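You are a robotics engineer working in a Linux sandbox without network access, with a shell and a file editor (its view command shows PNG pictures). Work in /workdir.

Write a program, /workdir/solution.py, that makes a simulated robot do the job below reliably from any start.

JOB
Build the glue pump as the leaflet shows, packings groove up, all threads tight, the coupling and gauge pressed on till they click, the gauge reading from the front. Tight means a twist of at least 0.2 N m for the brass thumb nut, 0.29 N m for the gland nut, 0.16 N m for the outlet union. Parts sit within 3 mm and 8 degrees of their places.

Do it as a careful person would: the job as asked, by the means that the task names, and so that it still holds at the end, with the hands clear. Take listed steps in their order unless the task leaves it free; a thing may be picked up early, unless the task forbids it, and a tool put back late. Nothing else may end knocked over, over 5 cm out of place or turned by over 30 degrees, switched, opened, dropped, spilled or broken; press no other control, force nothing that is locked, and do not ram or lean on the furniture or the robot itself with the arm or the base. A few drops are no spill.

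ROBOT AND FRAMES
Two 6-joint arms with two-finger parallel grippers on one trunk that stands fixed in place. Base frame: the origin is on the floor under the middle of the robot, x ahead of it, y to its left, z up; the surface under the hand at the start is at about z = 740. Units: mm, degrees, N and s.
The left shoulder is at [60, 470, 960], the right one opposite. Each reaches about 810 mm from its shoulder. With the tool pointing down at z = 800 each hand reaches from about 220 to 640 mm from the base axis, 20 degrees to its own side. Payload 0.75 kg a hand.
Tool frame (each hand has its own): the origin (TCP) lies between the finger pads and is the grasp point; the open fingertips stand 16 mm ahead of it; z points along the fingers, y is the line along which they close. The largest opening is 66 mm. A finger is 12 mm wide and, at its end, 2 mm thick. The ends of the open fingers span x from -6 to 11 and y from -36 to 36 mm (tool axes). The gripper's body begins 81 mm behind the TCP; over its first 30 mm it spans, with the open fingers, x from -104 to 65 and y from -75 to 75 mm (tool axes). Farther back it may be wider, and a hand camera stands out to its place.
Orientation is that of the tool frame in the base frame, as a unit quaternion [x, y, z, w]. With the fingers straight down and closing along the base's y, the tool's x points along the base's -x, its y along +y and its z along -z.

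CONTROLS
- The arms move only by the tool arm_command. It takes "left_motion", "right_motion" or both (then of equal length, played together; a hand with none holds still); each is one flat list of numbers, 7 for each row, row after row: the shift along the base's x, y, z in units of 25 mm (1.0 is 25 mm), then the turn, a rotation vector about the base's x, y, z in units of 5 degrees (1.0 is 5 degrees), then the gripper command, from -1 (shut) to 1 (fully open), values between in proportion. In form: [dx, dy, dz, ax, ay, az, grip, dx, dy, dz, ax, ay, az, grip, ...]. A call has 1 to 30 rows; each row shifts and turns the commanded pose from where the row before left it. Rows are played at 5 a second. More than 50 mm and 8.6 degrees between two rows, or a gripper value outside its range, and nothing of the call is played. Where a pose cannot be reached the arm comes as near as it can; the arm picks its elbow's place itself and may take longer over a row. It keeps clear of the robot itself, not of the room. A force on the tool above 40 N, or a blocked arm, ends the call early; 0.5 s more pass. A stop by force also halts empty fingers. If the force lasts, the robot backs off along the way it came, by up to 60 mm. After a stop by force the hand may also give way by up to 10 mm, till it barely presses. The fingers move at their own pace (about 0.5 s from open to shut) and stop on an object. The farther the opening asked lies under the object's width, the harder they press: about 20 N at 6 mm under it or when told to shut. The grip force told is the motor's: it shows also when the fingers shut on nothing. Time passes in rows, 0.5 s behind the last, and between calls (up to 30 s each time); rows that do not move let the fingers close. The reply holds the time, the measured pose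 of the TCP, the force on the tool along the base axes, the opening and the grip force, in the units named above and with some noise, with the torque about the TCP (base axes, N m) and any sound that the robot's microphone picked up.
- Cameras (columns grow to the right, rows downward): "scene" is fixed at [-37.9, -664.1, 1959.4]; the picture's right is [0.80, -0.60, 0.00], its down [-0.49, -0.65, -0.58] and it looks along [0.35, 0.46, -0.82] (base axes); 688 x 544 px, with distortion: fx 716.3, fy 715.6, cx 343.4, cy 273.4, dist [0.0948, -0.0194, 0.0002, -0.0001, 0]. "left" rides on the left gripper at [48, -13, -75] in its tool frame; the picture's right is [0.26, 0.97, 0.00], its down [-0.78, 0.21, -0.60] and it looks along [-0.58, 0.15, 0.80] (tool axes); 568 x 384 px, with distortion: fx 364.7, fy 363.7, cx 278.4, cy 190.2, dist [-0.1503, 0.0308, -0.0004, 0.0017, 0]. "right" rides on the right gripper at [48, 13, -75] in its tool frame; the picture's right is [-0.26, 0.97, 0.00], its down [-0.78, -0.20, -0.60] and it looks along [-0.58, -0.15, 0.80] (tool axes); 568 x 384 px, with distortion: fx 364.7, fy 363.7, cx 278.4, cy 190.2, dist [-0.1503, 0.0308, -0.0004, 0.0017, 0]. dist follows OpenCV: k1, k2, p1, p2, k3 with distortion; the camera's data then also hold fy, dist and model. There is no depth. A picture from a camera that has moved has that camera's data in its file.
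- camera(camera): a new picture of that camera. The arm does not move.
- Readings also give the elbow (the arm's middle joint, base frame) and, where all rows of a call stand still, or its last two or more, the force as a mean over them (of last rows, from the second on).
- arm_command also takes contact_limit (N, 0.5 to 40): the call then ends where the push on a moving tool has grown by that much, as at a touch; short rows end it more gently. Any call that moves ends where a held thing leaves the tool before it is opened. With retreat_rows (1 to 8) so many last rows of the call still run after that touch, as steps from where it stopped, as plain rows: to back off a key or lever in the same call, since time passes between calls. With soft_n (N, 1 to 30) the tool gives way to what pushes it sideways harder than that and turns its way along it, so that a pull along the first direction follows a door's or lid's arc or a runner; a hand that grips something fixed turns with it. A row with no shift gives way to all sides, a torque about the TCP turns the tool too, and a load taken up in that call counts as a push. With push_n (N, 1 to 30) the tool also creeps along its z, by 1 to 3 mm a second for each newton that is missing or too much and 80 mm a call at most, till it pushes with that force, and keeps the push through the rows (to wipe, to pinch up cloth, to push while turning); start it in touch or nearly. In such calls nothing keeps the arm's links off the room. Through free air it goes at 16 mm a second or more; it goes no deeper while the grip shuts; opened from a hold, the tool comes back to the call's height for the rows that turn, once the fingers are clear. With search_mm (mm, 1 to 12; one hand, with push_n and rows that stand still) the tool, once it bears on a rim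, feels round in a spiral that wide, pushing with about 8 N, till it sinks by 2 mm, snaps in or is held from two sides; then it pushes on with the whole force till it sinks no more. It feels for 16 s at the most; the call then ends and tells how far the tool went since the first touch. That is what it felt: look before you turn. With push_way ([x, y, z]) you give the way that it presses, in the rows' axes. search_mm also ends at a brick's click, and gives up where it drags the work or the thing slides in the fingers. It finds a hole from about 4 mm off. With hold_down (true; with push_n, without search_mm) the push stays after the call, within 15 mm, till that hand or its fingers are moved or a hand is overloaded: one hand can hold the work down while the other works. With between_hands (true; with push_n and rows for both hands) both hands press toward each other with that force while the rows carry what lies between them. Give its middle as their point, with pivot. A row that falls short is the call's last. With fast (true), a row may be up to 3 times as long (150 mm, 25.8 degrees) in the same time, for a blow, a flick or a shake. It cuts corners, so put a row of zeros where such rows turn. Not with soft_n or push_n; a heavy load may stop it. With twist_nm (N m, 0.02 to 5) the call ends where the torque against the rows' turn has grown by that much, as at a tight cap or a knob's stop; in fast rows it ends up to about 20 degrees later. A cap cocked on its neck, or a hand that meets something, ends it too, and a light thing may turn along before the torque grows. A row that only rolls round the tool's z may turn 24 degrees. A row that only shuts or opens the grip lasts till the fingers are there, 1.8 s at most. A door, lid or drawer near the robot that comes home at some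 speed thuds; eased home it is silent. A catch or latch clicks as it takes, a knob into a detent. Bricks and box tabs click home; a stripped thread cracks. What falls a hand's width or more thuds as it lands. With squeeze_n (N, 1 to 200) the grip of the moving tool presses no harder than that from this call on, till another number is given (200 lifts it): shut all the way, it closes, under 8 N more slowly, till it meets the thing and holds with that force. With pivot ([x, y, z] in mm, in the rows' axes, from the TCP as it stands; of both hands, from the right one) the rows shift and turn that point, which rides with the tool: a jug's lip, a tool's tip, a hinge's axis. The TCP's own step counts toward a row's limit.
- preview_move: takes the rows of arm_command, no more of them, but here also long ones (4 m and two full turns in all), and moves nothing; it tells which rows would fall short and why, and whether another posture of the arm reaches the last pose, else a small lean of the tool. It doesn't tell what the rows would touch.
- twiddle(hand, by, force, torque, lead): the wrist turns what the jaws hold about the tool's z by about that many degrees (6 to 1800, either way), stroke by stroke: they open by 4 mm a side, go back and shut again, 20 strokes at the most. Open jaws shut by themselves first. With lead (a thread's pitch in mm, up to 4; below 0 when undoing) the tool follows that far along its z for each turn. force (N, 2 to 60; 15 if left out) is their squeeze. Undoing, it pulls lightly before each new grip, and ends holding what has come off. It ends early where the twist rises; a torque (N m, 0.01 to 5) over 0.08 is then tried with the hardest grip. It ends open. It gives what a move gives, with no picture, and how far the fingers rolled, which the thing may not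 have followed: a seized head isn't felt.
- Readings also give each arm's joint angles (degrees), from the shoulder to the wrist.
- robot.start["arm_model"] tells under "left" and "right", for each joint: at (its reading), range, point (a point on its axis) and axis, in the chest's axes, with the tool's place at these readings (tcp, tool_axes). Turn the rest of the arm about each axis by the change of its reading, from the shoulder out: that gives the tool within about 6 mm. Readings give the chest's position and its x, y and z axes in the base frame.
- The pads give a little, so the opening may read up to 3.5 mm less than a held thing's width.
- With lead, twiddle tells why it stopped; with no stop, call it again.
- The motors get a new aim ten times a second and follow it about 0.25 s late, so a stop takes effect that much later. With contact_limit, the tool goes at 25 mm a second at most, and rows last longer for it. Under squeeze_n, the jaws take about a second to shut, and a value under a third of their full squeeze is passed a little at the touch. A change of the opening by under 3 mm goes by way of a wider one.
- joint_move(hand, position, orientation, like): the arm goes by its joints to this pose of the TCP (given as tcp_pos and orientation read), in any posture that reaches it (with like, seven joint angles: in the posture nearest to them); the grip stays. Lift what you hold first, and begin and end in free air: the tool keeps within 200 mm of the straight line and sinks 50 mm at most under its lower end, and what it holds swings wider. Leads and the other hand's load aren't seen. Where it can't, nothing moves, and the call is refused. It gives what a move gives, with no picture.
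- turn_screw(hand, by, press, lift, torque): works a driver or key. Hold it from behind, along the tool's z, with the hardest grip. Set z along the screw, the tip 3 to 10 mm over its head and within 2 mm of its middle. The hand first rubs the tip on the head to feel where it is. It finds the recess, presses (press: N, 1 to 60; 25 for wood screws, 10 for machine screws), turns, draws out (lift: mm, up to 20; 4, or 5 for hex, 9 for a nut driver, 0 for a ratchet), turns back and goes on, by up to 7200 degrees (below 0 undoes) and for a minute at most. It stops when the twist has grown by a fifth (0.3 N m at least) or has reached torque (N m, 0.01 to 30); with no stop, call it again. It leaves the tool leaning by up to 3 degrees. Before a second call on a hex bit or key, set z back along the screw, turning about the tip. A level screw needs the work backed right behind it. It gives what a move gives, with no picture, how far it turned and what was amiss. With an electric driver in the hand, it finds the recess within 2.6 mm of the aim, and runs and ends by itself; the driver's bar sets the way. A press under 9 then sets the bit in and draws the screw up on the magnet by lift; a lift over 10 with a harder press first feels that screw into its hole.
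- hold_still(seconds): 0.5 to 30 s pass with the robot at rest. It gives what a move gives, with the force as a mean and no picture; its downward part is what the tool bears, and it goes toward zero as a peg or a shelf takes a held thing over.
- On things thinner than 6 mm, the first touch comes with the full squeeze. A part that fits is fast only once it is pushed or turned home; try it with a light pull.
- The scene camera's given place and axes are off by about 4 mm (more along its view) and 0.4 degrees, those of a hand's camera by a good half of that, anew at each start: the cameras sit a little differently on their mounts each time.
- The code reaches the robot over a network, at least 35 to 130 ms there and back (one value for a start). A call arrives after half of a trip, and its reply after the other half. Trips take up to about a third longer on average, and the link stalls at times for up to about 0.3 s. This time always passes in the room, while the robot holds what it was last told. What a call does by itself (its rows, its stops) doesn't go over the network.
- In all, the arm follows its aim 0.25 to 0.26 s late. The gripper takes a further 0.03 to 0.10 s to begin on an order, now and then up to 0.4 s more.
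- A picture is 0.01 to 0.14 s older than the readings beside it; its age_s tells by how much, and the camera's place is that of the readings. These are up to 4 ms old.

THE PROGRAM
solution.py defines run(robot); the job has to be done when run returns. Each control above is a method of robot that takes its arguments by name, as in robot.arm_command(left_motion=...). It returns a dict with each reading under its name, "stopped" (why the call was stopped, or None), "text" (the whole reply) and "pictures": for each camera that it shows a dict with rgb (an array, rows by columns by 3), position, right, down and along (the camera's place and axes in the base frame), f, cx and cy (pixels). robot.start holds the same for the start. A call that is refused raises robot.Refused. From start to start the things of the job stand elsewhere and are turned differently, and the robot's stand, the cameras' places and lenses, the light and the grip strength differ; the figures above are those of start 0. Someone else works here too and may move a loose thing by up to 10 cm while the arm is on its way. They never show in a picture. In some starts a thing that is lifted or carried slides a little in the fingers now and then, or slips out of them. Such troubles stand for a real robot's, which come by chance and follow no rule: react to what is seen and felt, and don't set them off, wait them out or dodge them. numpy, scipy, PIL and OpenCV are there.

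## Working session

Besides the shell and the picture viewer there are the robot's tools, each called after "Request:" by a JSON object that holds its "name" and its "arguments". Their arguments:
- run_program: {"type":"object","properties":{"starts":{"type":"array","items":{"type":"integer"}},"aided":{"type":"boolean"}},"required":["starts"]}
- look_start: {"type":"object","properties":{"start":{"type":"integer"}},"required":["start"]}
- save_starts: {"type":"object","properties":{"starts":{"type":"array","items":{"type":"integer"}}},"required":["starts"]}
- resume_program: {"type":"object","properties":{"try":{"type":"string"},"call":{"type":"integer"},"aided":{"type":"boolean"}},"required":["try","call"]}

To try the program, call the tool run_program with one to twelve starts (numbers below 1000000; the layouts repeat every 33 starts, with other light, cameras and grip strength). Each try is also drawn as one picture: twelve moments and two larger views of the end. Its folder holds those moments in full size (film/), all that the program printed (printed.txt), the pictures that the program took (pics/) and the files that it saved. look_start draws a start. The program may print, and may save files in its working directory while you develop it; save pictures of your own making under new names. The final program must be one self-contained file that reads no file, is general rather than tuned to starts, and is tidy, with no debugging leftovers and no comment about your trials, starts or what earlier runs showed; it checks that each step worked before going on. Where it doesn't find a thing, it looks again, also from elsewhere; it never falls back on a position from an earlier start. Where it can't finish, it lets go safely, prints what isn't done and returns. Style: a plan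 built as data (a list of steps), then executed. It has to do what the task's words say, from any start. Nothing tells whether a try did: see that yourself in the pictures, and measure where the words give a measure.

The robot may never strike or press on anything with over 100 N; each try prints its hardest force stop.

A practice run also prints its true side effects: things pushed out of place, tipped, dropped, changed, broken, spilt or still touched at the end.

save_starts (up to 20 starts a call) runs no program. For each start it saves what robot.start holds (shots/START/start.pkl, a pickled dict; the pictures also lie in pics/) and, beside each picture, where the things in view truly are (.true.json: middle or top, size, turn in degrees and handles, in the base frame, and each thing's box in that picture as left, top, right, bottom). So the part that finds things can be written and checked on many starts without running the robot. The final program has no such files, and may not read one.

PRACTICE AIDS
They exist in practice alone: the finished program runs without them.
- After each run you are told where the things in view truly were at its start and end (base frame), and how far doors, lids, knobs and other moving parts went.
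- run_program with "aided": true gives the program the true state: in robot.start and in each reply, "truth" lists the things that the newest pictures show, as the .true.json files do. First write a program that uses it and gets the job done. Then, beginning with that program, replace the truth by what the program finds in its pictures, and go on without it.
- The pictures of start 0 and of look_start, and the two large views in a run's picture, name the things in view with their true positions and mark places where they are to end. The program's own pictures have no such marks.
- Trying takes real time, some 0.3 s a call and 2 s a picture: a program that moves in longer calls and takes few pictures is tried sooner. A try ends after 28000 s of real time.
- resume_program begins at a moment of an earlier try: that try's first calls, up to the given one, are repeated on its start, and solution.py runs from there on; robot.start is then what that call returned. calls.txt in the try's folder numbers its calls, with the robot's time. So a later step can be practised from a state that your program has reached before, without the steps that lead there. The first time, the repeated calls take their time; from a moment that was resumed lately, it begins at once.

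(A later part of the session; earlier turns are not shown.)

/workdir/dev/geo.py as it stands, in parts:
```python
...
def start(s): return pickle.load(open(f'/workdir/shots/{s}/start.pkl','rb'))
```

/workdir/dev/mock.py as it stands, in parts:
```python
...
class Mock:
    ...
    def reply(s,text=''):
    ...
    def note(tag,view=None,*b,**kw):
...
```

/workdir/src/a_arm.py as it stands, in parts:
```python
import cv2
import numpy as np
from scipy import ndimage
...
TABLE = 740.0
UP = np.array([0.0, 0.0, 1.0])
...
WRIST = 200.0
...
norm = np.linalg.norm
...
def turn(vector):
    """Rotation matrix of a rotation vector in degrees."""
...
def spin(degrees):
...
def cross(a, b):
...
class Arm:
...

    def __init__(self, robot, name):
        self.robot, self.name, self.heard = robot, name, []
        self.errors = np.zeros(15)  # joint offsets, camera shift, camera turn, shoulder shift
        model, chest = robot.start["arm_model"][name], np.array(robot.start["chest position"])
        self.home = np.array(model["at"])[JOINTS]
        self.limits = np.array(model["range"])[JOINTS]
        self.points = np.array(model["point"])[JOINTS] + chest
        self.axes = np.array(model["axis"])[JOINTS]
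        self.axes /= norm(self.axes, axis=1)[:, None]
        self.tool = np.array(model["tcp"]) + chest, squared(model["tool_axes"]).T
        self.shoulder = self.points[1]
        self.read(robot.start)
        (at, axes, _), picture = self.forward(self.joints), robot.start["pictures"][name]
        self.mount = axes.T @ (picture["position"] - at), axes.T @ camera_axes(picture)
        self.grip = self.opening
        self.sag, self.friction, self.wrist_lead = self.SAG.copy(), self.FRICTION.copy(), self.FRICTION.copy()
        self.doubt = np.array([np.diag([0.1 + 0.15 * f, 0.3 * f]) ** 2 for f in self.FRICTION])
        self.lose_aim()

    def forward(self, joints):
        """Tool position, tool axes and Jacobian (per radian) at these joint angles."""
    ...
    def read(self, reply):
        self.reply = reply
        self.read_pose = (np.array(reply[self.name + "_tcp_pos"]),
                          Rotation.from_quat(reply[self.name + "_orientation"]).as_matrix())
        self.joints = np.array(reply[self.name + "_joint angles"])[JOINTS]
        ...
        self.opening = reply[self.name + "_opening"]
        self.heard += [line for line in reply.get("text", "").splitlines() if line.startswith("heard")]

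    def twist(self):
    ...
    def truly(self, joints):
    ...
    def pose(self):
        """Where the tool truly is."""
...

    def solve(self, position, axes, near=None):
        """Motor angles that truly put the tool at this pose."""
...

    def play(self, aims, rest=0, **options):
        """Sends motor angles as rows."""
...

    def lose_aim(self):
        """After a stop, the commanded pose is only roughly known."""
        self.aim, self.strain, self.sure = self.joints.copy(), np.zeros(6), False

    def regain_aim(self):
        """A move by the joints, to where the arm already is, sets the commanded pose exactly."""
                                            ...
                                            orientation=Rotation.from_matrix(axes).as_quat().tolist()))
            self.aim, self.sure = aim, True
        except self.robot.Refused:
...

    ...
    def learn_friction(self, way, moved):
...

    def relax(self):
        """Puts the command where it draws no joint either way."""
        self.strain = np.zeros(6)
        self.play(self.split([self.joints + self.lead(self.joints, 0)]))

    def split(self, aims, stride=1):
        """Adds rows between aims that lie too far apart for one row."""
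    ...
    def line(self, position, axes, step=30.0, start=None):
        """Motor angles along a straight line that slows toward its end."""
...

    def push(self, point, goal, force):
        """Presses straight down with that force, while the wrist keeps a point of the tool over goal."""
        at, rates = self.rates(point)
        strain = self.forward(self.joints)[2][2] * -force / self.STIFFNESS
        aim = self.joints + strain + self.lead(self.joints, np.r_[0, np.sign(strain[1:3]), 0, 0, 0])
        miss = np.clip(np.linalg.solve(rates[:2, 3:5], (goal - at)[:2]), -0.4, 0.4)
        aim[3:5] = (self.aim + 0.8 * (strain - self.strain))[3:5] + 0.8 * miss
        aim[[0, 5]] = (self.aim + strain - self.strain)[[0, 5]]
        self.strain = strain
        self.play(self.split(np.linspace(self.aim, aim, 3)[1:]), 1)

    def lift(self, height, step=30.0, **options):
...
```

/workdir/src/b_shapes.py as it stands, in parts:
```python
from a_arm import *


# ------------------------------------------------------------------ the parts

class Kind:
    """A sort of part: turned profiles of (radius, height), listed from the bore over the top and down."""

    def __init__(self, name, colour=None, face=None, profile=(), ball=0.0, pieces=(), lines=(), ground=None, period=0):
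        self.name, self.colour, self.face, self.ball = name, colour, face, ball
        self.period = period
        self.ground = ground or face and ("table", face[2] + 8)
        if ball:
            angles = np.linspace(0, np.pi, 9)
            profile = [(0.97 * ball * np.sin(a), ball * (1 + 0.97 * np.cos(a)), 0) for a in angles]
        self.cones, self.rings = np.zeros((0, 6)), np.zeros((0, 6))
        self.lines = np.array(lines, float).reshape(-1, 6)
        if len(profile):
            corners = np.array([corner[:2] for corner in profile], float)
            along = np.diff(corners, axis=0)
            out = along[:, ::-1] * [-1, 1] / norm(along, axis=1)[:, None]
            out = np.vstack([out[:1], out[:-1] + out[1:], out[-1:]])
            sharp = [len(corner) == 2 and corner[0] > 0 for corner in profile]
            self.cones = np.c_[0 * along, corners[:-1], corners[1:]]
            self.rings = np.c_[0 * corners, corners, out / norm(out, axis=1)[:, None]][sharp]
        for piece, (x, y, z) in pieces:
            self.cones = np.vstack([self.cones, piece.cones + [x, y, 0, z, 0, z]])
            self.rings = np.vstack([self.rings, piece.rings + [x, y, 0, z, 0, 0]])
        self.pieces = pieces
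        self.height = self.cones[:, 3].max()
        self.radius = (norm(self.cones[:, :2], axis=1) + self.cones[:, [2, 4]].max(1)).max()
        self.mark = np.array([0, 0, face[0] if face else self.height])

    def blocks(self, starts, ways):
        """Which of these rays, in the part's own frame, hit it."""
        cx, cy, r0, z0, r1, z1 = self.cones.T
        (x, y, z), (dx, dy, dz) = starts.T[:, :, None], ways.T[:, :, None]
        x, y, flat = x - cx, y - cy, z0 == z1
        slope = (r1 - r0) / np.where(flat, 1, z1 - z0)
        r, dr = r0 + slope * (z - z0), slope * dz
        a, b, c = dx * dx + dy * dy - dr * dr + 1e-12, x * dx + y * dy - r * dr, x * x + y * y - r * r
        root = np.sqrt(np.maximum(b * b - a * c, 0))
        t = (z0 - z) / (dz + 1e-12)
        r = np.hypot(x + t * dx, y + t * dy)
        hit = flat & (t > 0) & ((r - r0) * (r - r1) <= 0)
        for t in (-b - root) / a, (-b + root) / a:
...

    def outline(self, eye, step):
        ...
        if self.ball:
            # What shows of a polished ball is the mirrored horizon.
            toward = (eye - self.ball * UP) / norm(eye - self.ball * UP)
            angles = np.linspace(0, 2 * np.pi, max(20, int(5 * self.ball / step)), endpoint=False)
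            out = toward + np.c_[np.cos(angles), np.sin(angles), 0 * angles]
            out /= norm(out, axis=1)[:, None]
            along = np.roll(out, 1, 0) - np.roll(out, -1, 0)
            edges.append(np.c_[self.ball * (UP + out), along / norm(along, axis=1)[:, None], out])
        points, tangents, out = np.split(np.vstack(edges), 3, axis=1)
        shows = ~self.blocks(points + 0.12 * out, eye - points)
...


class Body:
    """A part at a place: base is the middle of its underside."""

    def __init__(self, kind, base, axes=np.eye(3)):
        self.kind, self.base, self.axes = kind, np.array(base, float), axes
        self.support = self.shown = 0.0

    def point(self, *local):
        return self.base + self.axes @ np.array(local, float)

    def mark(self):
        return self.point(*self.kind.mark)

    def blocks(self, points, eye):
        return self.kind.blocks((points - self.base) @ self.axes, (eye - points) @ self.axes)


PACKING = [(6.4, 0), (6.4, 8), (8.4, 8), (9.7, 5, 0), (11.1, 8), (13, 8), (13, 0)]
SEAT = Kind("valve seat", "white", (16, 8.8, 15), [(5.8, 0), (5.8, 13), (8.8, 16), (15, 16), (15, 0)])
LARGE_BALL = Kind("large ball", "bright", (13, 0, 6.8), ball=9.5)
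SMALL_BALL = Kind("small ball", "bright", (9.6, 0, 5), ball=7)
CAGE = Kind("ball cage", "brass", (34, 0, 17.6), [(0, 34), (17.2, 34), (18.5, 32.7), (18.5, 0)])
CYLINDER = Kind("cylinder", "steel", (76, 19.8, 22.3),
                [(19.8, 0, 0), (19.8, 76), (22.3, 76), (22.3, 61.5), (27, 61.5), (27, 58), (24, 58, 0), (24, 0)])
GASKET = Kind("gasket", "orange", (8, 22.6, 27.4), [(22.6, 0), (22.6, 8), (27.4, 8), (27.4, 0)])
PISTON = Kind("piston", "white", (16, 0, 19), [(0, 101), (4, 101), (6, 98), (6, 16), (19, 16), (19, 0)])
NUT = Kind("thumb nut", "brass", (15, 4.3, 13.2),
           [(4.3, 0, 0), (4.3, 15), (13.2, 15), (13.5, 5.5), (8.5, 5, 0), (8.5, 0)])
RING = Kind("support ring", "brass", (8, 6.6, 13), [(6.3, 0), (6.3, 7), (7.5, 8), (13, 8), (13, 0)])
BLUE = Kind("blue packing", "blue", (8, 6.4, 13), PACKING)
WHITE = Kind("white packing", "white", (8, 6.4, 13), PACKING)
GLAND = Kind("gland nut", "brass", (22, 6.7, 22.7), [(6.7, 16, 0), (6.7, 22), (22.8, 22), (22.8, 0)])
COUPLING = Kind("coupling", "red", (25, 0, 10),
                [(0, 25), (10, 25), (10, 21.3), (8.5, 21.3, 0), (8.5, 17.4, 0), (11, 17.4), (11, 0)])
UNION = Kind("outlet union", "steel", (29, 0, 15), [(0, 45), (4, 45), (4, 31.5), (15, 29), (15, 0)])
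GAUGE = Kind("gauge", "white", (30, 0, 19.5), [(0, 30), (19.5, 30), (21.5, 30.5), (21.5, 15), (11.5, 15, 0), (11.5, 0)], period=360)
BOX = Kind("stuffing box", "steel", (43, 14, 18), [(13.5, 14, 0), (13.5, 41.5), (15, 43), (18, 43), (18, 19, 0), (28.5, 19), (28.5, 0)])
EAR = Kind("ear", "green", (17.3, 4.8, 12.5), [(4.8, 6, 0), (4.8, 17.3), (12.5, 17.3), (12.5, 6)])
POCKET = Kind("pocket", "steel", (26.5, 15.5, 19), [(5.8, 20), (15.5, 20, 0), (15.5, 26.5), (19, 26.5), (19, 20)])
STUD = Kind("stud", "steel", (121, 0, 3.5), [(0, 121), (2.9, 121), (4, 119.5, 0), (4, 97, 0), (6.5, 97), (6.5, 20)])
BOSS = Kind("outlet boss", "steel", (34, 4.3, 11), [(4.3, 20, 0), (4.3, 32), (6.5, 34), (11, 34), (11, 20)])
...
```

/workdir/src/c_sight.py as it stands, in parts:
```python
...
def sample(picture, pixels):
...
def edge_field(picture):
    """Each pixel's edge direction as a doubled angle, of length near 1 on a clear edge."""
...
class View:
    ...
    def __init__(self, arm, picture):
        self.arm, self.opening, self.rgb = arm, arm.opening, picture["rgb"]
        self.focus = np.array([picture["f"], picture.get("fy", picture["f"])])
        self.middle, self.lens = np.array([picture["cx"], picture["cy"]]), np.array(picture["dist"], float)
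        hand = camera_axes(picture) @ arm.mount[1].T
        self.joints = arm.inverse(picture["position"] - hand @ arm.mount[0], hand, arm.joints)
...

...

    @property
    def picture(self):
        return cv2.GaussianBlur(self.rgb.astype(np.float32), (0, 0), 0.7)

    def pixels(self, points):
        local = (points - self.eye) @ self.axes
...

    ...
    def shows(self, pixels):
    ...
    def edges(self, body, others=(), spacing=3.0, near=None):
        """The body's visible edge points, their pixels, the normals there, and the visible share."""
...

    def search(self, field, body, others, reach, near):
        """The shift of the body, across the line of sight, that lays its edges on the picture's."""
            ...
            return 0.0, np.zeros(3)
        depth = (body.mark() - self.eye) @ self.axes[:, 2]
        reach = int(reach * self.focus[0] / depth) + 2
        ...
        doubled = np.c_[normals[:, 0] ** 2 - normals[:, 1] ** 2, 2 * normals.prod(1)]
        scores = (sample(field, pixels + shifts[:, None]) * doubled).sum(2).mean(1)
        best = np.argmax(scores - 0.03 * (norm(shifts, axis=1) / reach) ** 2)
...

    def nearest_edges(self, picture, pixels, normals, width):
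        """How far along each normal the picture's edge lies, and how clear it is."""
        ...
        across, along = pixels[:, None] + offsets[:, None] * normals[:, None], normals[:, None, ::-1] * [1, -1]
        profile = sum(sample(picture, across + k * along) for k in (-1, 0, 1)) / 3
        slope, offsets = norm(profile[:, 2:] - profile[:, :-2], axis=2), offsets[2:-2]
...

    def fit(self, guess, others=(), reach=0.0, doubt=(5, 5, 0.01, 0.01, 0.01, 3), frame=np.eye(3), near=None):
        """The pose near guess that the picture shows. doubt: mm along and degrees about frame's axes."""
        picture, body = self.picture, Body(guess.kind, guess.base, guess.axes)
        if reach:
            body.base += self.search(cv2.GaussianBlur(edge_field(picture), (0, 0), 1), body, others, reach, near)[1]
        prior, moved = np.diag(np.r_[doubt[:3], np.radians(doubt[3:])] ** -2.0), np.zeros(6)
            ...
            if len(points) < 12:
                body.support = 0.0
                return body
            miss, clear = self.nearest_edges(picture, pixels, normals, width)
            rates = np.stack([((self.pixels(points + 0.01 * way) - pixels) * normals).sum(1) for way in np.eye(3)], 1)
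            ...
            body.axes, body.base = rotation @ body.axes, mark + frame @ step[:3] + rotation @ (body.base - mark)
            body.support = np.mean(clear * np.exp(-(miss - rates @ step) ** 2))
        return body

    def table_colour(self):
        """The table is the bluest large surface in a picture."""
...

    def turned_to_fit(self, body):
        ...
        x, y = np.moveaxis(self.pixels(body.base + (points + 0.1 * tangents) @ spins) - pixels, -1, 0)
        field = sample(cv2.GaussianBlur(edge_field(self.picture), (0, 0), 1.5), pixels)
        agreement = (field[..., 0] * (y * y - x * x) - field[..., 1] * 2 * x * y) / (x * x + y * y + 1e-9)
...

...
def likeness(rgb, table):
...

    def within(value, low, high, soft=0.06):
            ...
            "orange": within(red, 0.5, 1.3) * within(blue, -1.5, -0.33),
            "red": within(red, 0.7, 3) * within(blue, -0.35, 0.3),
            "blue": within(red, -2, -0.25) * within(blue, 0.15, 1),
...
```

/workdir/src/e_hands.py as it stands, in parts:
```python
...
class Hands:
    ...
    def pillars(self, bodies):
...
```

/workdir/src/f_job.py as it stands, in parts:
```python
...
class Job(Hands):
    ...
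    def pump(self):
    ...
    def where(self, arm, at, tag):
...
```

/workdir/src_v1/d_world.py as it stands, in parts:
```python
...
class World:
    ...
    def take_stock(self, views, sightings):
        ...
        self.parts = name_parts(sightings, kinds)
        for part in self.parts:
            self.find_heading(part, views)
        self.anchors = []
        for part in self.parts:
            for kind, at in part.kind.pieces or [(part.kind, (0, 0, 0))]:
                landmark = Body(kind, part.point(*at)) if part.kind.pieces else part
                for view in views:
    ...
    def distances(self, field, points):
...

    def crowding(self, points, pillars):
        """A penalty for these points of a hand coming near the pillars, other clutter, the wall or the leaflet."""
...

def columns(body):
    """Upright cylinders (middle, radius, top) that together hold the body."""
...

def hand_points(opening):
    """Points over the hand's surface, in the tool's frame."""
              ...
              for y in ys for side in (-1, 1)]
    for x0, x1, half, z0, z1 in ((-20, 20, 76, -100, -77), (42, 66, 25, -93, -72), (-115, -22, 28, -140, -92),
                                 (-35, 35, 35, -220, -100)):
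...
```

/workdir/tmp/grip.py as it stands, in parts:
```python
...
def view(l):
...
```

```bash
cd /workdir; rm -rf src_v2; cp -r src src_v2; python3 - <<'E'
import re
p='src/a_arm.py'; s=open(p).read()
def swap(name,new):
    global s
    m=re.search(r'    def '+name+r'\(self.*?(?=\n    def |\Z)',s,re.S); s=s[:m.start()]+new.strip('\n')+'\n'+s[m.end():] if new else s[:m.start()]+s[m.end()+1:]
s=s.replace('''    def __init__(self, robot, name):
        self.robot, self.name, self.heard = robot, name, []''','''    def __init__(self, robot, name, heard):
        self.robot, self.name, self.heard = robot, name, heard''')
s=s.replace('''        self.shoulder = self.points[1]
''','''        self.shoulder = self.points[1]
        self.forearm = np.arange(40, 260, 25)[:, None] * np.sign(self.axes[3] @ (self.points[2] - self.points[4]))
''')
s=s.replace('''        self.heard += [line for line in reply.get("text", "").splitlines() if line.startswith("heard")]
''','''        self.listen(reply)

    def listen(self, reply):
        for sounds in re.findall(r"heard: (.*)", reply.get("text", "")):
            self.heard += re.findall(r"\\w+", sounds)
''').replace('import cv2\n','import re\n\nimport cv2\n',1)
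swap('twist','')
s=s.replace('''    def solve(self, position''','''    def hull(self, joints, points):
        """These points of the tool, and the underside of the forearm, in the room."""
        position, axes, jacobian = self.truly(joints)
        under = position - WRIST * axes[:, 2] + self.forearm * jacobian[3:, 3] - 32 * UP
        return np.vstack([position + points @ axes.T] + [under + side * jacobian[3:, 1] for side in (-22, 0, 22)])

    def solve(self, position''')
swap('lose_aim','''
    def lose_aim(self):
        """After a stop, the commanded pose is only roughly known."""
        self.aim, self.strain, self.way, self.sure = self.joints.copy(), np.zeros(6), np.zeros(6), False
''')
s=s.replace("self.aim, self.sure = aim, True","self.aim, self.way, self.sure = aim, np.zeros(6), True")
swap('go','''
    def slack_lead(self, share):
        """The present lead, cut back to a share of what it takes to move each joint."""
        return np.clip(self.aim - self.joints, self.lead(self.joints, -share), self.lead(self.joints, share))

    def go(self, path, rest=1, learn=True, **options):
        """Runs along motor angles, leading each joint by its friction."""
        before, last, lead, way, aims = self.joints, self.joints, self.slack_lead(0.7), np.zeros(6), []
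        for joints in path:
            moving = abs(joints - last) > 0.04
            way = np.where(moving, np.sign(joints - last), way)
            last = np.where(moving, joints, last)
            lead = np.where(moving, self.lead(joints, way), lead)
            aims.append(joints + lead)
        self.way, self.strain = way, np.zeros(6)
        self.play(self.split(aims, 3 if options.get("fast") else 1), rest, **options)
        self.doubt += np.diag([0.003, 0.002]) ** 2 * norm(self.joints[1:3] - before[1:3]) ** 2 + np.diag([2e-4, 1e-4])
        if learn and self.sure:
            self.learn_friction(way, self.joints - before)
''')
swap('relax','''
    def relax(self):
        """Stops pressing, without moving."""
        self.way, self.strain = np.zeros(6), np.zeros(6)
        self.play(self.split([self.joints + self.slack_lead(0.5)]))
''')
swap('trim','''
    def above(self, point, goal, height):
        """From where the shoulder alone would lower a point of the tool by that height onto goal."""
        rates = self.rates(point)[1][:, 1]
        return goal + rates * height / rates[2]

    def trim(self, point, goal, tolerance, arc=False):
        """Brings a point of the tool over goal, or onto the shoulder's arc through it.

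        The joints stick and slip, so the wrist takes a run-up and tries till it comes to rest well.
        """
        for _ in range(8):
            at, rates = self.rates(point)
            miss = (self.above(point, goal, arc * (at - goal)[2]) - at)[:2]
            step = np.linalg.solve(rates[:2, 3:5], miss)
            off = abs(step) * norm(rates[:2, 3:5], axis=0) > tolerance
            if not off.any():
                break
            if norm(miss) > 5:
                position, axes = self.pose()
                self.go(self.line(position + [*miss, 0], axes))
                continue
            way, target = np.r_[0, 0, 0, -1.0 * off, 0], self.joints + np.r_[0, 0, 0, step, 0]
            aim = np.where(way, target + self.lead(target, 0) + way * self.wrist_lead, self.aim)
            self.play([aim - way * share for share in (1.7, 1.7, 0.8, 0.2, 0)])
            self.way = np.where(way, way, self.way)
            self.wrist_lead += 0.5 * way * np.clip(target - self.joints, -0.5, 0.5)
        note("trim", tries=_, miss=miss)

    def nudge(self, step, rows):
        """A short move, in which joints that go on their way keep the lead that they were seen to need."""
        way = np.sign(step) * (abs(step) > 0.05)
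        first = self.joints + np.where((way == 0) | (way == self.way), self.aim - self.joints, self.lead(self.joints, way))
        self.way = np.where(way, way, self.way)
        self.play(self.split(np.linspace(first, first + step * abs(way), rows + 1)[1:]), 1)

    def descend(self, point, goal):
        """Lowers a point of the tool onto goal with shoulder and wrist; tells whether the way was free."""
        for _ in range(5):
            at, rates = self.rates(point)
            drop = at[2] - goal[2]
            short = min(drop / 2, 0.08 * drop * (drop > 5) + 4 * (self.way[1] * rates[2, 1] >= 0))
            if drop < 0.6:
                break
            step = np.zeros(6)
            step[[1, 3, 4]] = np.linalg.solve(rates[:, [1, 3, 4]], goal + short * UP - at)
            self.nudge(step, int(drop / 5) + 2)
            if drop - short > 3 and at[2] - self.rates(point)[0][2] < 0.15 * drop:
                return False
        note("descend", tries=_, miss=self.rates(point)[0] - goal)
        return True
''')
swap('sink','''
    def sink(self, depth, point):
        """Lowers a point of the tool with the shoulder alone, so that the wrist holds still if it meets something."""
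        self.nudge(np.eye(6)[1] * -depth / self.rates(point)[1][2, 1], int(depth / 2.5) + 1)
''')
swap('wiggle','''
    def wiggle(self, width, roll=0.0):
        """Lets the wrist circle and roll to and fro, widening and narrowing again; both in degrees."""
        centre = self.aim.copy()
        centre[3:] = (self.joints + self.strain + self.sag)[3:]
        shares = np.r_[np.linspace(0.35, 1, 15), np.linspace(0.9, 0, 9)]
        angles = np.arange(len(shares)) * np.pi / 3.5
        sway = shares * [width * np.cos(angles), width * np.sin(angles), roll * np.sin(0.6 * angles)]
        self.way[3:] = 0
        self.play(centre + sway.T @ np.eye(6)[3:])
''')
swap('push','''
    def push(self, point, goal, force):
        """Presses straight down with that force, while the wrist keeps a point of the tool over goal."""
        at, rates = self.rates(point)
        strain = self.forward(self.joints)[2][2] * -force / self.STIFFNESS
        aim = self.aim + strain - self.strain
        aim[1:3] = (self.joints + strain + self.lead(self.joints, np.eye(6)[1] * np.sign(strain)))[1:3]
        aim[3:5] += 0.8 * np.clip(np.linalg.solve(rates[:2, 3:5], (goal - at)[:2]), -0.4, 0.4)
        self.strain = strain
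        self.play(self.split(np.linspace(self.aim, aim, 3)[1:]), 1)
''')
open(p,'w').write(s)

p='src/b_shapes.py'; s=open(p).read()
a=s.index('class Kind:'); b=s.index('    def blocks(self, starts')
s=s[:a]+'''class Kind:
    """A sort of part: turned outlines of (radius, height), listed outward over the top and on round.

    A corner with a third entry is too faint to look for. face: the height and the radii of the round top face.
    """

    def __init__(self, name, colour=None, face=None, profile=(), ball=0.0, pieces=(), lines=(), ground=None, period=0):
        self.name, self.colour, self.face, self.ball = name, colour, face, ball
        self.pieces, self.period = pieces, period
        self.ground = ground or face and ("table", face[2] + 8)
        if ball:
            profile = [(0.97 * ball * np.sin(a), ball * (1 + 0.97 * np.cos(a)), 0) for a in np.linspace(0, np.pi, 9)]
        self.cones, self.rings = np.zeros((0, 6)), np.zeros((0, 6))
        self.lines = np.array(lines, float).reshape(-1, 6)
        if len(profile):
            corners = np.array([corner[:2] for corner in profile], float)
            following = np.roll(corners, -1, 0)
            out = (following - corners)[:, ::-1] * [-1, 1] / norm(following - corners, axis=1)[:, None]
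            out += np.roll(out, 1, 0)
            sharp = [len(corner) == 2 and corner[0] > 0 for corner in profile]
            self.cones = np.c_[0 * corners, corners, following][corners[:, 0] + following[:, 0] > 0.01]
            self.rings = np.c_[0 * corners, corners, out / norm(out, axis=1)[:, None]][sharp]
        for piece, (x, y, z) in pieces:
            self.cones = np.vstack([self.cones, piece.cones + [x, y, 0, z, 0, z]])
            self.rings = np.vstack([self.rings, piece.rings + [x, y, 0, z, 0, 0]])
            self.lines = np.vstack([self.lines, piece.lines + [x, y, z] * 2])
        self.height = self.cones[:, 3].max()
        self.radius = (norm(self.cones[:, :2], axis=1) + self.cones[:, [2, 4]].max(1)).max()
        self.mark = np.array([0, 0, face[0] if face else self.height])

    def rests(self):
        """The ways in which it can lie on a table: (tilt, height of the middle of its underside)."""
        if self.ball or self.pieces or self is GASKET:
            return [(0, 0.0)]
        corners = np.vstack([self.cones[:, 2:4], self.cones[:, 2:4] * [-1, 1]])
        hull = ConvexHull(corners)
        return sorted((round(np.degrees(np.arccos(-up))), -offset) for ends, (out, up, offset) in zip(hull.simplices, hull.equations)
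                      if out > -1e-6 and norm(corners[ends[0]] - corners[ends[1]]) > 7.5)

    def columns(self):
        """Upright cylinders (x, y, radius, top) that together hold it."""
        tops = {}
        for x, y, r, z in self.cones[:, :4]:
            tops[x, y, r] = max(z, tops.get((x, y, r), 0))
        if self.ground and self.ground[0] == "green":
            tops.update({(x, y, 27): PLATE for x in np.linspace(-100, 100, 7) for y in (-27, 11, 49)})
        if self is CASTING:
            tops.update({(0.65 * x, 0.65 * y, 10): 19 for x, y, _ in CORNERS})
        return np.array([(x, y, r, z) for (x, y, r), z in tops.items()
                         if not any(key[:2] == (x, y) and key[2] > r and top >= z for key, top in tops.items())])

'''+s[b:]
s=s.replace('''            # What shows of a polished ball is the mirrored horizon.
            toward = (eye - self.ball * UP) / norm(eye - self.ball * UP)
            angles = np.linspace(0, 2 * np.pi, max(20, int(5 * self.ball / step)), endpoint=False)
            out = toward + np.c_[np.cos(angles), np.sin(angles), 0 * angles]
            out /= norm(out, axis=1)[:, None]
            along = np.roll(out, 1, 0) - np.roll(out, -1, 0)
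            edges.append(np.c_[self.ball * (UP + out), along / norm(along, axis=1)[:, None], out])
''','''            # A polished ball shows its rim and, more clearly, the mirrored horizon.
            toward = (eye - self.ball * UP) / norm(eye - self.ball * UP)
            angles = np.linspace(0, 2 * np.pi, max(20, int(5 * self.ball / step)), endpoint=False)
            level = np.c_[np.cos(angles), np.sin(angles), 0 * angles]
            for out in toward + level, cross(toward, level[::2]):
                out /= norm(out, axis=1)[:, None]
                along = np.roll(out, 1, 0) - np.roll(out, -1, 0)
                edges.append(np.c_[self.ball * (UP + out), along / norm(along, axis=1)[:, None], out])
''')
a=s.index('class Body:')
s=s[:a]+'''class Body:
    """A part at a place: base is the middle of its underside."""

    def __init__(self, kind, base, axes=np.eye(3)):
        self.kind, self.base, self.axes = kind, np.array(base, float), axes
        self.support = self.shown = self.evidence = 0.0
        self.fell = False

    def point(self, *local):
        return self.base + self.axes @ np.array(local, float)

    def mark(self):
        return self.point(*self.kind.mark)

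    def middle(self):
        return self.point(0, 0, self.kind.height / 2)

    def heading(self):
        return heading(self.axes[:, 1]) - 90

    def tilt(self):
        return np.degrees(np.arccos(np.clip(self.axes[2, 2], -1, 1)))

    def blocks(self, points, eye):
        return self.kind.blocks((points - self.base) @ self.axes, (eye - points) @ self.axes)

    def columns(self):
        """Upright cylinders (x, y, radius, top) that together hold it."""
        kind, (upright, aside) = self.kind, (abs(self.axes[2, 2]), norm(self.axes[:2, 2]))
        if self.tilt() > 25:
            top = self.middle()[2] + upright * kind.height / 2 + aside * kind.radius
            return np.array([[*self.middle()[:2], np.hypot(aside * kind.height / 2, kind.radius), top]])
        columns = kind.columns()
        return np.insert(self.base + columns[:, [0, 1, 3]] @ self.axes.T, 2, columns[:, 2], axis=1)


def resting(kind, rest, bearing, spot):
    """The part lying in one of its ways, its middle over a spot of the ground, its top toward bearing."""
    axes = spin(bearing) @ turn([0, rest[0], 0])
    return Body(kind, spot + rest[1] * UP - axes[:, 2] * [1, 1, 0] * kind.height / 2, axes)


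def polygon(corners):
    return [(*a, *b) for a, b in zip(corners, corners[1:] + corners[:1])]


PACKING = [(6.4, 0), (6.4, 8), (8.4, 8), (9.7, 5, 0), (11.1, 8), (13, 8), (13, 0)]
SEAT = Kind("valve seat", "white", (16, 8.8, 15), [(5.8, 0), (5.8, 13), (8.8, 16), (15, 16), (15, 0)])
LARGE_BALL = Kind("large ball", "bright", (13, 0, 6.8), ball=9.5)
SMALL_BALL = Kind("small ball", "bright", (9.6, 0, 5), ball=7)
CAGE = Kind("ball cage", "brass", (34, 0, 17.6), [(0, 34), (17.2, 34), (18.5, 32.7), (18.5, 0), (15.4, 0), (15.4, 31, 0), (0, 31)])
CYLINDER = Kind("cylinder", "steel", (76, 19.4, 22),
                [(19.4, 0, 0), (19.4, 76), (22, 76), (22, 62.3), (27, 62.3), (27, 59, 0), (23.6, 59, 0), (23.6, 0)])
GASKET = Kind("gasket", "orange", (8, 22.6, 27.4), [(22.6, 0), (22.6, 8), (27.4, 8), (27.4, 0)])
PISTON = Kind("piston", "white", (16, 0, 19), [(0, 101), (4, 101), (6, 98), (6, 16), (19, 16), (19, 0), (0, 0)])
NUT = Kind("thumb nut", "brass", (15, 4.3, 13.2),
           [(4.3, 0), (4.3, 15), (13.2, 15), (13.5, 5.5), (8.5, 5), (8.5, 0)])
RING = Kind("support ring", "brass", (8, 6.6, 13), [(6.3, 0), (6.3, 7), (7.5, 8), (13, 8), (13, 0)])
BLUE = Kind("blue packing", "blue", (8, 6.4, 13), PACKING)
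WHITE = Kind("white packing", "white", (8, 6.4, 13), PACKING)
GLAND = Kind("gland nut", "brass", (22, 6.7, 22.7), [(6.7, 16, 0), (6.7, 22), (22.8, 22), (22.8, 0), (18.5, 0), (18.5, 16, 0)])
COUPLING = Kind("coupling", "red", (24.5, 0, 10), [(0, 24.5), (10, 24.5), (10, 21.3), (7.5, 21.3, 0), (7.5, 17.4, 0), (11, 17.4),
                                                   (11, 0), (6.5, 0), (6.5, 11, 0), (0, 11)])
UNION = Kind("outlet union", "steel", (29, 0, 15), [(0, 45), (4, 45), (4, 31), (15, 29), (15, 0), (11.5, 0), (11.5, 25, 0), (0, 25)])
GAUGE = Kind("gauge", "white", (30, 20, 22.3), [(0, 30), (20, 30), (22.3, 29.5), (22.3, 27.5, 0), (22, 27.4, 0), (22, 14.3), (19.5, 12.3),
                                                (11.5, 12.3), (11.5, 0), (5.5, 0), (4.3, 1.5), (4.3, 12, 0), (0, 12)], period=360)
BOX = Kind("stuffing box", "steel", (43, 14, 18), [(13.5, 14, 0), (13.5, 41.5), (15, 43), (18, 43), (18, 19, 0), (28.5, 19), (28.5, 0)])
EAR = Kind("ear", "green", (17.3, 4.8, 12.5), [(4.8, 6, 0), (4.8, 17.3), (12.5, 17.3), (12.5, 6)])
POCKET = Kind("pocket", "steel", (26, 15.5, 19), [(5.8, 20), (15.5, 20.1, 0), (15.5, 26), (19, 26), (19, 20)])
STUD = Kind("stud", "steel", (121, 0, 3.5), [(0, 121), (2.9, 121), (4, 119.5, 0), (4, 97, 0), (6.5, 97), (6.5, 20), (0, 20)])
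BOSS = Kind("outlet boss", "steel", (34, 4.3, 11), [(4.3, 20, 0), (4.3, 32), (6.5, 34), (11, 34), (11, 20)])
NIPPLE = Kind("gauge nipple", "brass", (38, 0, 2.6), [(0, 38), (2.6, 38), (4, 36, 0), (4, 27.5), (7.7, 27.4, 0), (7.7, 20, 0), (0, 20)],
              lines=polygon([spin(angle) @ [9, 0, 27.5] for angle in range(30, 360, 60)]))
NEEDLE = 225
CORNERS = [spin(angle)[:, 0] * 58 for angle in (90, 210, 330)]
BOSS_AT, NIPPLE_AT, PLATE = (98, 10, 0), (-96.5, 10, 0), 20
CASTING = Kind("top casting", "steel", BOX.face, pieces=[(BOX, (0, 0, 0))] + [(EAR, at) for at in CORNERS], ground=("table", 48), period=120)
PLATE_EDGES = polygon([(-122, -49, 18), (122, -49, 18), (122, 71, 18), (-122, 71, 18)])


def pump_of(pieces):
    return Kind("pump foot", "steel", POCKET.face, pieces=pieces, lines=PLATE_EDGES, ground=("green", 28))


FOOT = pump_of([(POCKET, (0, 0, 0)), (BOSS, BOSS_AT), (NIPPLE, NIPPLE_AT)] + [(STUD, at) for at in CORNERS])
LOOSE = {SEAT: 1, LARGE_BALL: 1, CAGE: 1, CYLINDER: 1, GASKET: 1, PISTON: 1, CASTING: 1, NUT: 3, RING: 1,
         BLUE: 2, WHITE: 1, GLAND: 1, COUPLING: 1, SMALL_BALL: 1, UNION: 1, GAUGE: 1}
'''
s=s.replace('from a_arm import *\n','from a_arm import *\nfrom functools import lru_cache\nfrom scipy.spatial import ConvexHull\n').replace('''    def columns(self):
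        """Upright cylinders (x, y, radius, top) that together hold it."""
        tops''','''    @lru_cache(None)
    def columns(self):
        """Upright cylinders (x, y, radius, top) that together hold it."""
        tops''')
open(p,'w').write(s)
E
cd src; python3 -c "
from b_shapes import *
for k in LOOSE: print(k.name,[(a,round(b,1)) for a,b in k.rests()],len(k.cones))
print(Body(FOOT,[400,0,740]).columns().shape)"
```

```text
valve seat [(0, np.float64(-0.0)), (90, np.float64(15.0)), (180, np.float64(16.0))] 5
large ball [(0, 0.0)] 8
ball cage [(0, np.float64(-0.0)), (90, np.float64(18.5)), (180, np.float64(34.0))] 6
cylinder [(0, np.float64(-0.0)), (87, np.float64(23.6)), (110, np.float64(46.7)), (180, np.float64(76.0))] 8
gasket [(0, 0.0)] 4
piston [(0, np.float64(-0.0)), (90, np.float64(19.0)), (99, np.float64(21.3)), (180, np.float64(101.0))] 6
top casting [(0, 0.0)] 19
thumb nut [(0, np.float64(-0.0)), (92, np.float64(13.7)), (180, np.float64(15.0))] 6
support ring [(0, np.float64(-0.0)), (90, np.float64(13.0)), (180, np.float64(8.0))] 5
blue packing [(0, np.float64(-0.0)), (90, np.float64(13.0)), (180, np.float64(8.0))] 7
white packing [(0, np.float64(-0.0)), (90, np.float64(13.0)), (180, np.float64(8.0))] 7
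gland nut [(0, np.float64(-0.0)), (90, np.float64(22.8)), (180, np.float64(22.0))] 6
coupling [(0, np.float64(-0.0)), (90, np.float64(11.0)), (180, np.float64(24.5))] 9
small ball [(0, 0.0)] 8
outlet union [(0, np.float64(-0.0)), (90, np.float64(15.0)), (125, np.float64(28.8)), (180, np.float64(45.0))] 7
gauge [(0, np.float64(-0.0)), (54, np.float64(9.3)), (89, np.float64(21.7)), (180, np.float64(30.0))] 12
(35, 4)
```

```bash
cd /workdir; python3 - <<'E'
import re
def swap(name,new):
    global s
    m=re.search(r'    def '+name+r'\(self.*?(?=\n    def |\n    @|\n\n\ndef |\n\n\nclass |\Z)',s,re.S); s=s[:m.start()]+new.strip('\n')+'\n'+s[m.end():] if new else s[:m.start()]+s[m.end()+1:]
p='src/b_shapes.py'; s=open(p).read()
swap('rests','''
    def rests(self):
        """The ways in which it can lie on a table: (tilt, height of the middle of its underside)."""
        if self.ball or self.pieces or self is GASKET:
            return [(0, 0.0)]
        radii, heights = (np.linspace(self.cones[:, k], self.cones[:, k + 2], 21)[1::2] for k in (2, 3))
        centre = np.array([0, np.average(heights, weights=radii ** 2 * (self.cones[:, 3] - self.cones[:, 5]))])
        corners = np.vstack([self.cones[:, 2:4], self.cones[:, 2:4] * [-1, 1]])
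        hull, rests = ConvexHull(corners), []
        for ends, (out, up, offset) in zip(corners[hull.simplices], hull.equations):
            along = (ends - centre) @ [up, -out] / (-offset - up * centre[1])
            if out > -1e-6 and min(along) < -0.15 and max(along) > 0.15:
                rests.append((round(np.degrees(np.arccos(-up))), -offset))
        return sorted(rests)
''')
open(p,'w').write(s)

p='src/c_sight.py'; s=open(p).read()
s=s.replace('"red": within(red, 0.7, 3) * within(blue, -0.35, 0.3)','"red": within(red, 0.6, 3) * within(blue, -0.75, 0.3)')
s=s.replace('''            body.support = np.mean(clear * np.exp(-(miss - rates @ step) ** 2))
''','''            body.support = np.mean(clear * np.exp(-(miss - rates @ step) ** 2))
            body.evidence = (body.support - 0.3) * len(points)
''').replace("                body.support = 0.0\n","                body.support = body.evidence = 0.0\n")
s=s.replace('''    @property
    def picture(self):
        return cv2.GaussianBlur(self.rgb.astype(np.float32), (0, 0), 0.7)

''','')
s=s.replace('''        self.arm, self.opening, self.rgb = arm, arm.opening, picture["rgb"]
''','''        self.arm, self.opening, self.rgb = arm, arm.opening, picture["rgb"]
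        self.picture = cv2.GaussianBlur(self.rgb.astype(np.float32), (0, 0), 0.7)
        self.field = cv2.GaussianBlur(edge_field(self.picture), (0, 0), 1)
''')
s=s.replace("def search(self, field, body, others, reach, near):","def search(self, body, others, reach, near=None):").replace("sample(field, pixels + shifts","sample(self.field, pixels + shifts")
s=s.replace("def nearest_edges(self, picture, pixels","def nearest_edges(self, pixels").replace("sum(sample(picture, across","sum(sample(self.picture, across").replace("self.nearest_edges(picture, pixels","self.nearest_edges(pixels")
s=s.replace("picture, body = self.picture, Body(guess.kind, guess.base, guess.axes)","body = Body(guess.kind, guess.base, guess.axes)").replace("self.search(cv2.GaussianBlur(edge_field(picture), (0, 0), 1), body, others, reach, near)","self.search(body, others, reach, near)")
s=s.replace("cv2.GaussianBlur(edge_field(self.picture), (0, 0), 1.5)","cv2.GaussianBlur(self.field, (0, 0), 1.1)")
s=s.replace("depth = (body.mark() - self.eye) @ self.axes[:, 2]","depth = max((body.mark() - self.eye) @ self.axes[:, 2], 50)")
s=s.replace('''    def table_colour(self):''','''    def lying_at(self, kind, spot, others, reach, rests):
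        """The part in that of its resting poses, its middle on the line of sight to spot, which the picture bears out best."""
        guesses = []
        for rest in rests:
            rise = resting(kind, rest, 0, spot).middle()[2] - spot[2]
            under = spot + (self.eye - spot) * [1, 1, 0] * rise / (self.eye - spot)[2]
            turned = []
            for bearing in range(0, kind.period if kind.pieces else 360 if rest[0] % 180 else 1, 12):
                body = resting(kind, rest, bearing, under)
                score, shift = self.search(body, others, reach)
                body.base += shift
                turned.append((score, body))
            guesses += sorted(turned, key=lambda guess: -guess[0])[:4]
        return max((self.fit(body, others, doubt=(5, 5, 0.5, 1, 1, 8)) for _, body in guesses), key=lambda fit: fit.evidence)

    def table_colour(self):''')
open(p,'w').write(s)

p='src/d_world.py'; s=open(p).read()
s=s.replace('''        for part in self.parts:
            for at, radius, _ in columns(part):
                taken &= norm(self.GRID[..., :2] - at, axis=2) > radius + 12
''','''        for *at, radius, _ in pillars_of(self.parts):
            taken &= norm(self.GRID[..., :2] - at, axis=2) > radius + 12
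''')
swap('crowding','''
    def room(self, points):
        """How far these points keep from the wall and the leaflet, which leans back."""
        leaflet = self.distances(self.from_leaflet, points) + np.minimum((points[:, 2] - TABLE) / 5, 15)
        return min((self.wall - points[:, 1]).min(), leaflet.min())

    def crowding(self, points, pillars):
        """A penalty for these points of a hand coming near the pillars, other clutter, the wall or the leaflet."""
        height = points[:, 2] - TABLE
        gaps = [np.maximum(self.distances(self.from_clutter, points), height - 13).min() + 4, 9 + 2 * height.min()]
        aside, over = gaps_between(points, pillars, 8, 6)
        gaps.append(np.maximum(aside, 1.5 * over).min(initial=99))
        return max(8 - min(gaps), 0) ** 2 * 1.5 + max(35 - self.room(points), 0) ** 2 / 10

    def strays(self, view, known, pump):
        """Spots of the table, or of the pump's foot, on which the view shows something besides the known parts."""
        cells = self.GRID.reshape(-1, 3).copy()
        on_plate = (abs((cells - pump.base) @ pump.axes[:, :2] - [0, 11]) < [114, 52]).all(1)
        cells[on_plate, 2] += PLATE
        pixels = view.pixels(cells[None])
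        edgy = cv2.dilate(norm(view.field, axis=2), np.ones((5, 5))) > 0.4
        found = (view.shows(pixels) & (sample(edgy.astype(np.uint8), pixels) > 0))[0]
        found &= (norm(cells - view.eye, axis=1) < 520) & (self.distances(self.from_clutter, cells) > 6)
        for *at, radius, top in pillars_of(known):
            spots = cells[found]
            upward = (view.eye - spots)[:, :2] * ((top - spots[:, 2]) / (view.eye[2] - spots[:, 2]))[:, None]
            share = np.clip(((at - spots[:, :2]) * upward).sum(1) / ((upward ** 2).sum(1) + 1e-6), 0, 1)
            found[found] = (norm(spots[:, :2] + share[:, None] * upward - at, axis=1) > radius + 6) | (top < spots[:, 2] + 4)
        found = found.reshape(self.GRID.shape[:2])
        labels = ndimage.label(ndimage.binary_dilation(found, iterations=2))[0] * found
        sizes = np.bincount(labels[found], minlength=1)
        return [cells[labels.ravel() == label].mean(0) for label in np.argsort(-sizes)[:5] if sizes[label] > 2]
''')
a=s.index('def columns(body):'); b=s.index('def hand_points')
s=s[:a]+'''def pillars_of(bodies):
    return np.vstack([np.zeros((0, 4))] + [body.columns() for body in bodies])


def gaps_between(points, pillars, wide, high):
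    """How far beside and above each pillar each point lies, for those that may come that near."""
    points = points[points[:, 2] < pillars[:, 3].max(initial=0) + high]
    reach = pillars[:, 2:3] + wide
    near = (pillars[:, :2] + reach > points[:, :2].min(0, initial=1e4)) & (pillars[:, :2] - reach < points[:, :2].max(0, initial=-1e4))
    x, y, radius, top = pillars[near.all(1)].T[:, :, None]
    return np.hypot(points[:, 0] - x, points[:, 1] - y) - radius, points[:, 2] - top


@lru_cache(None)
'''+s[b:]
s=s.replace("((-20, 20, 76, -100, -77), (42, 66, 25, -93, -72), (-115, -22, 28, -140, -92),","((-20, 20, 76, -100, -80), (42, 66, 25, -93, -72), (-112, -20, 32, -140, -79),")
s=s.replace("part.kind.pieces or [(part.kind, (0, 0, 0))]:\n                landmark = Body(kind, part.point(*at))","part.kind.pieces or [(part.kind, (0, 0, 0))]:\n                landmark = Body(kind, part.point(*at), part.axes)")
open(p,'w').write(s)
E
cd src; python3 -c "
from d_world import *
for k in LOOSE: print(k.name,[(a,round(float(b),1)) for a,b in k.rests()],end='; ')"
```

```text
valve seat [(0, -0.0), (90, 15.0), (180, 16.0)]; large ball [(0, 0.0)]; ball cage [(0, -0.0), (90, 18.5), (180, 34.0)]; cylinder [(0, -0.0), (87, 23.6), (180, 76.0)]; gasket [(0, 0.0)]; piston [(0, -0.0), (99, 21.3)]; top casting [(0, 0.0)]; thumb nut [(0, -0.0), (92, 13.7), (180, 15.0)]; support ring [(0, -0.0), (90, 13.0), (180, 8.0)]; blue packing [(0, -0.0), (90, 13.0), (180, 8.0)]; white packing [(0, -0.0), (90, 13.0), (180, 8.0)]; gland nut [(0, -0.0), (90, 22.8), (180, 22.0)]; coupling [(0, -0.0), (90, 11.0), (180, 24.5)]; small ball [(0, 0.0)]; outlet union [(0, -0.0), (90, 15.0), (180, 45.0)]; gauge [(0, -0.0), (54, 9.3), (89, 21.7), (180, 30.0)]; 
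```

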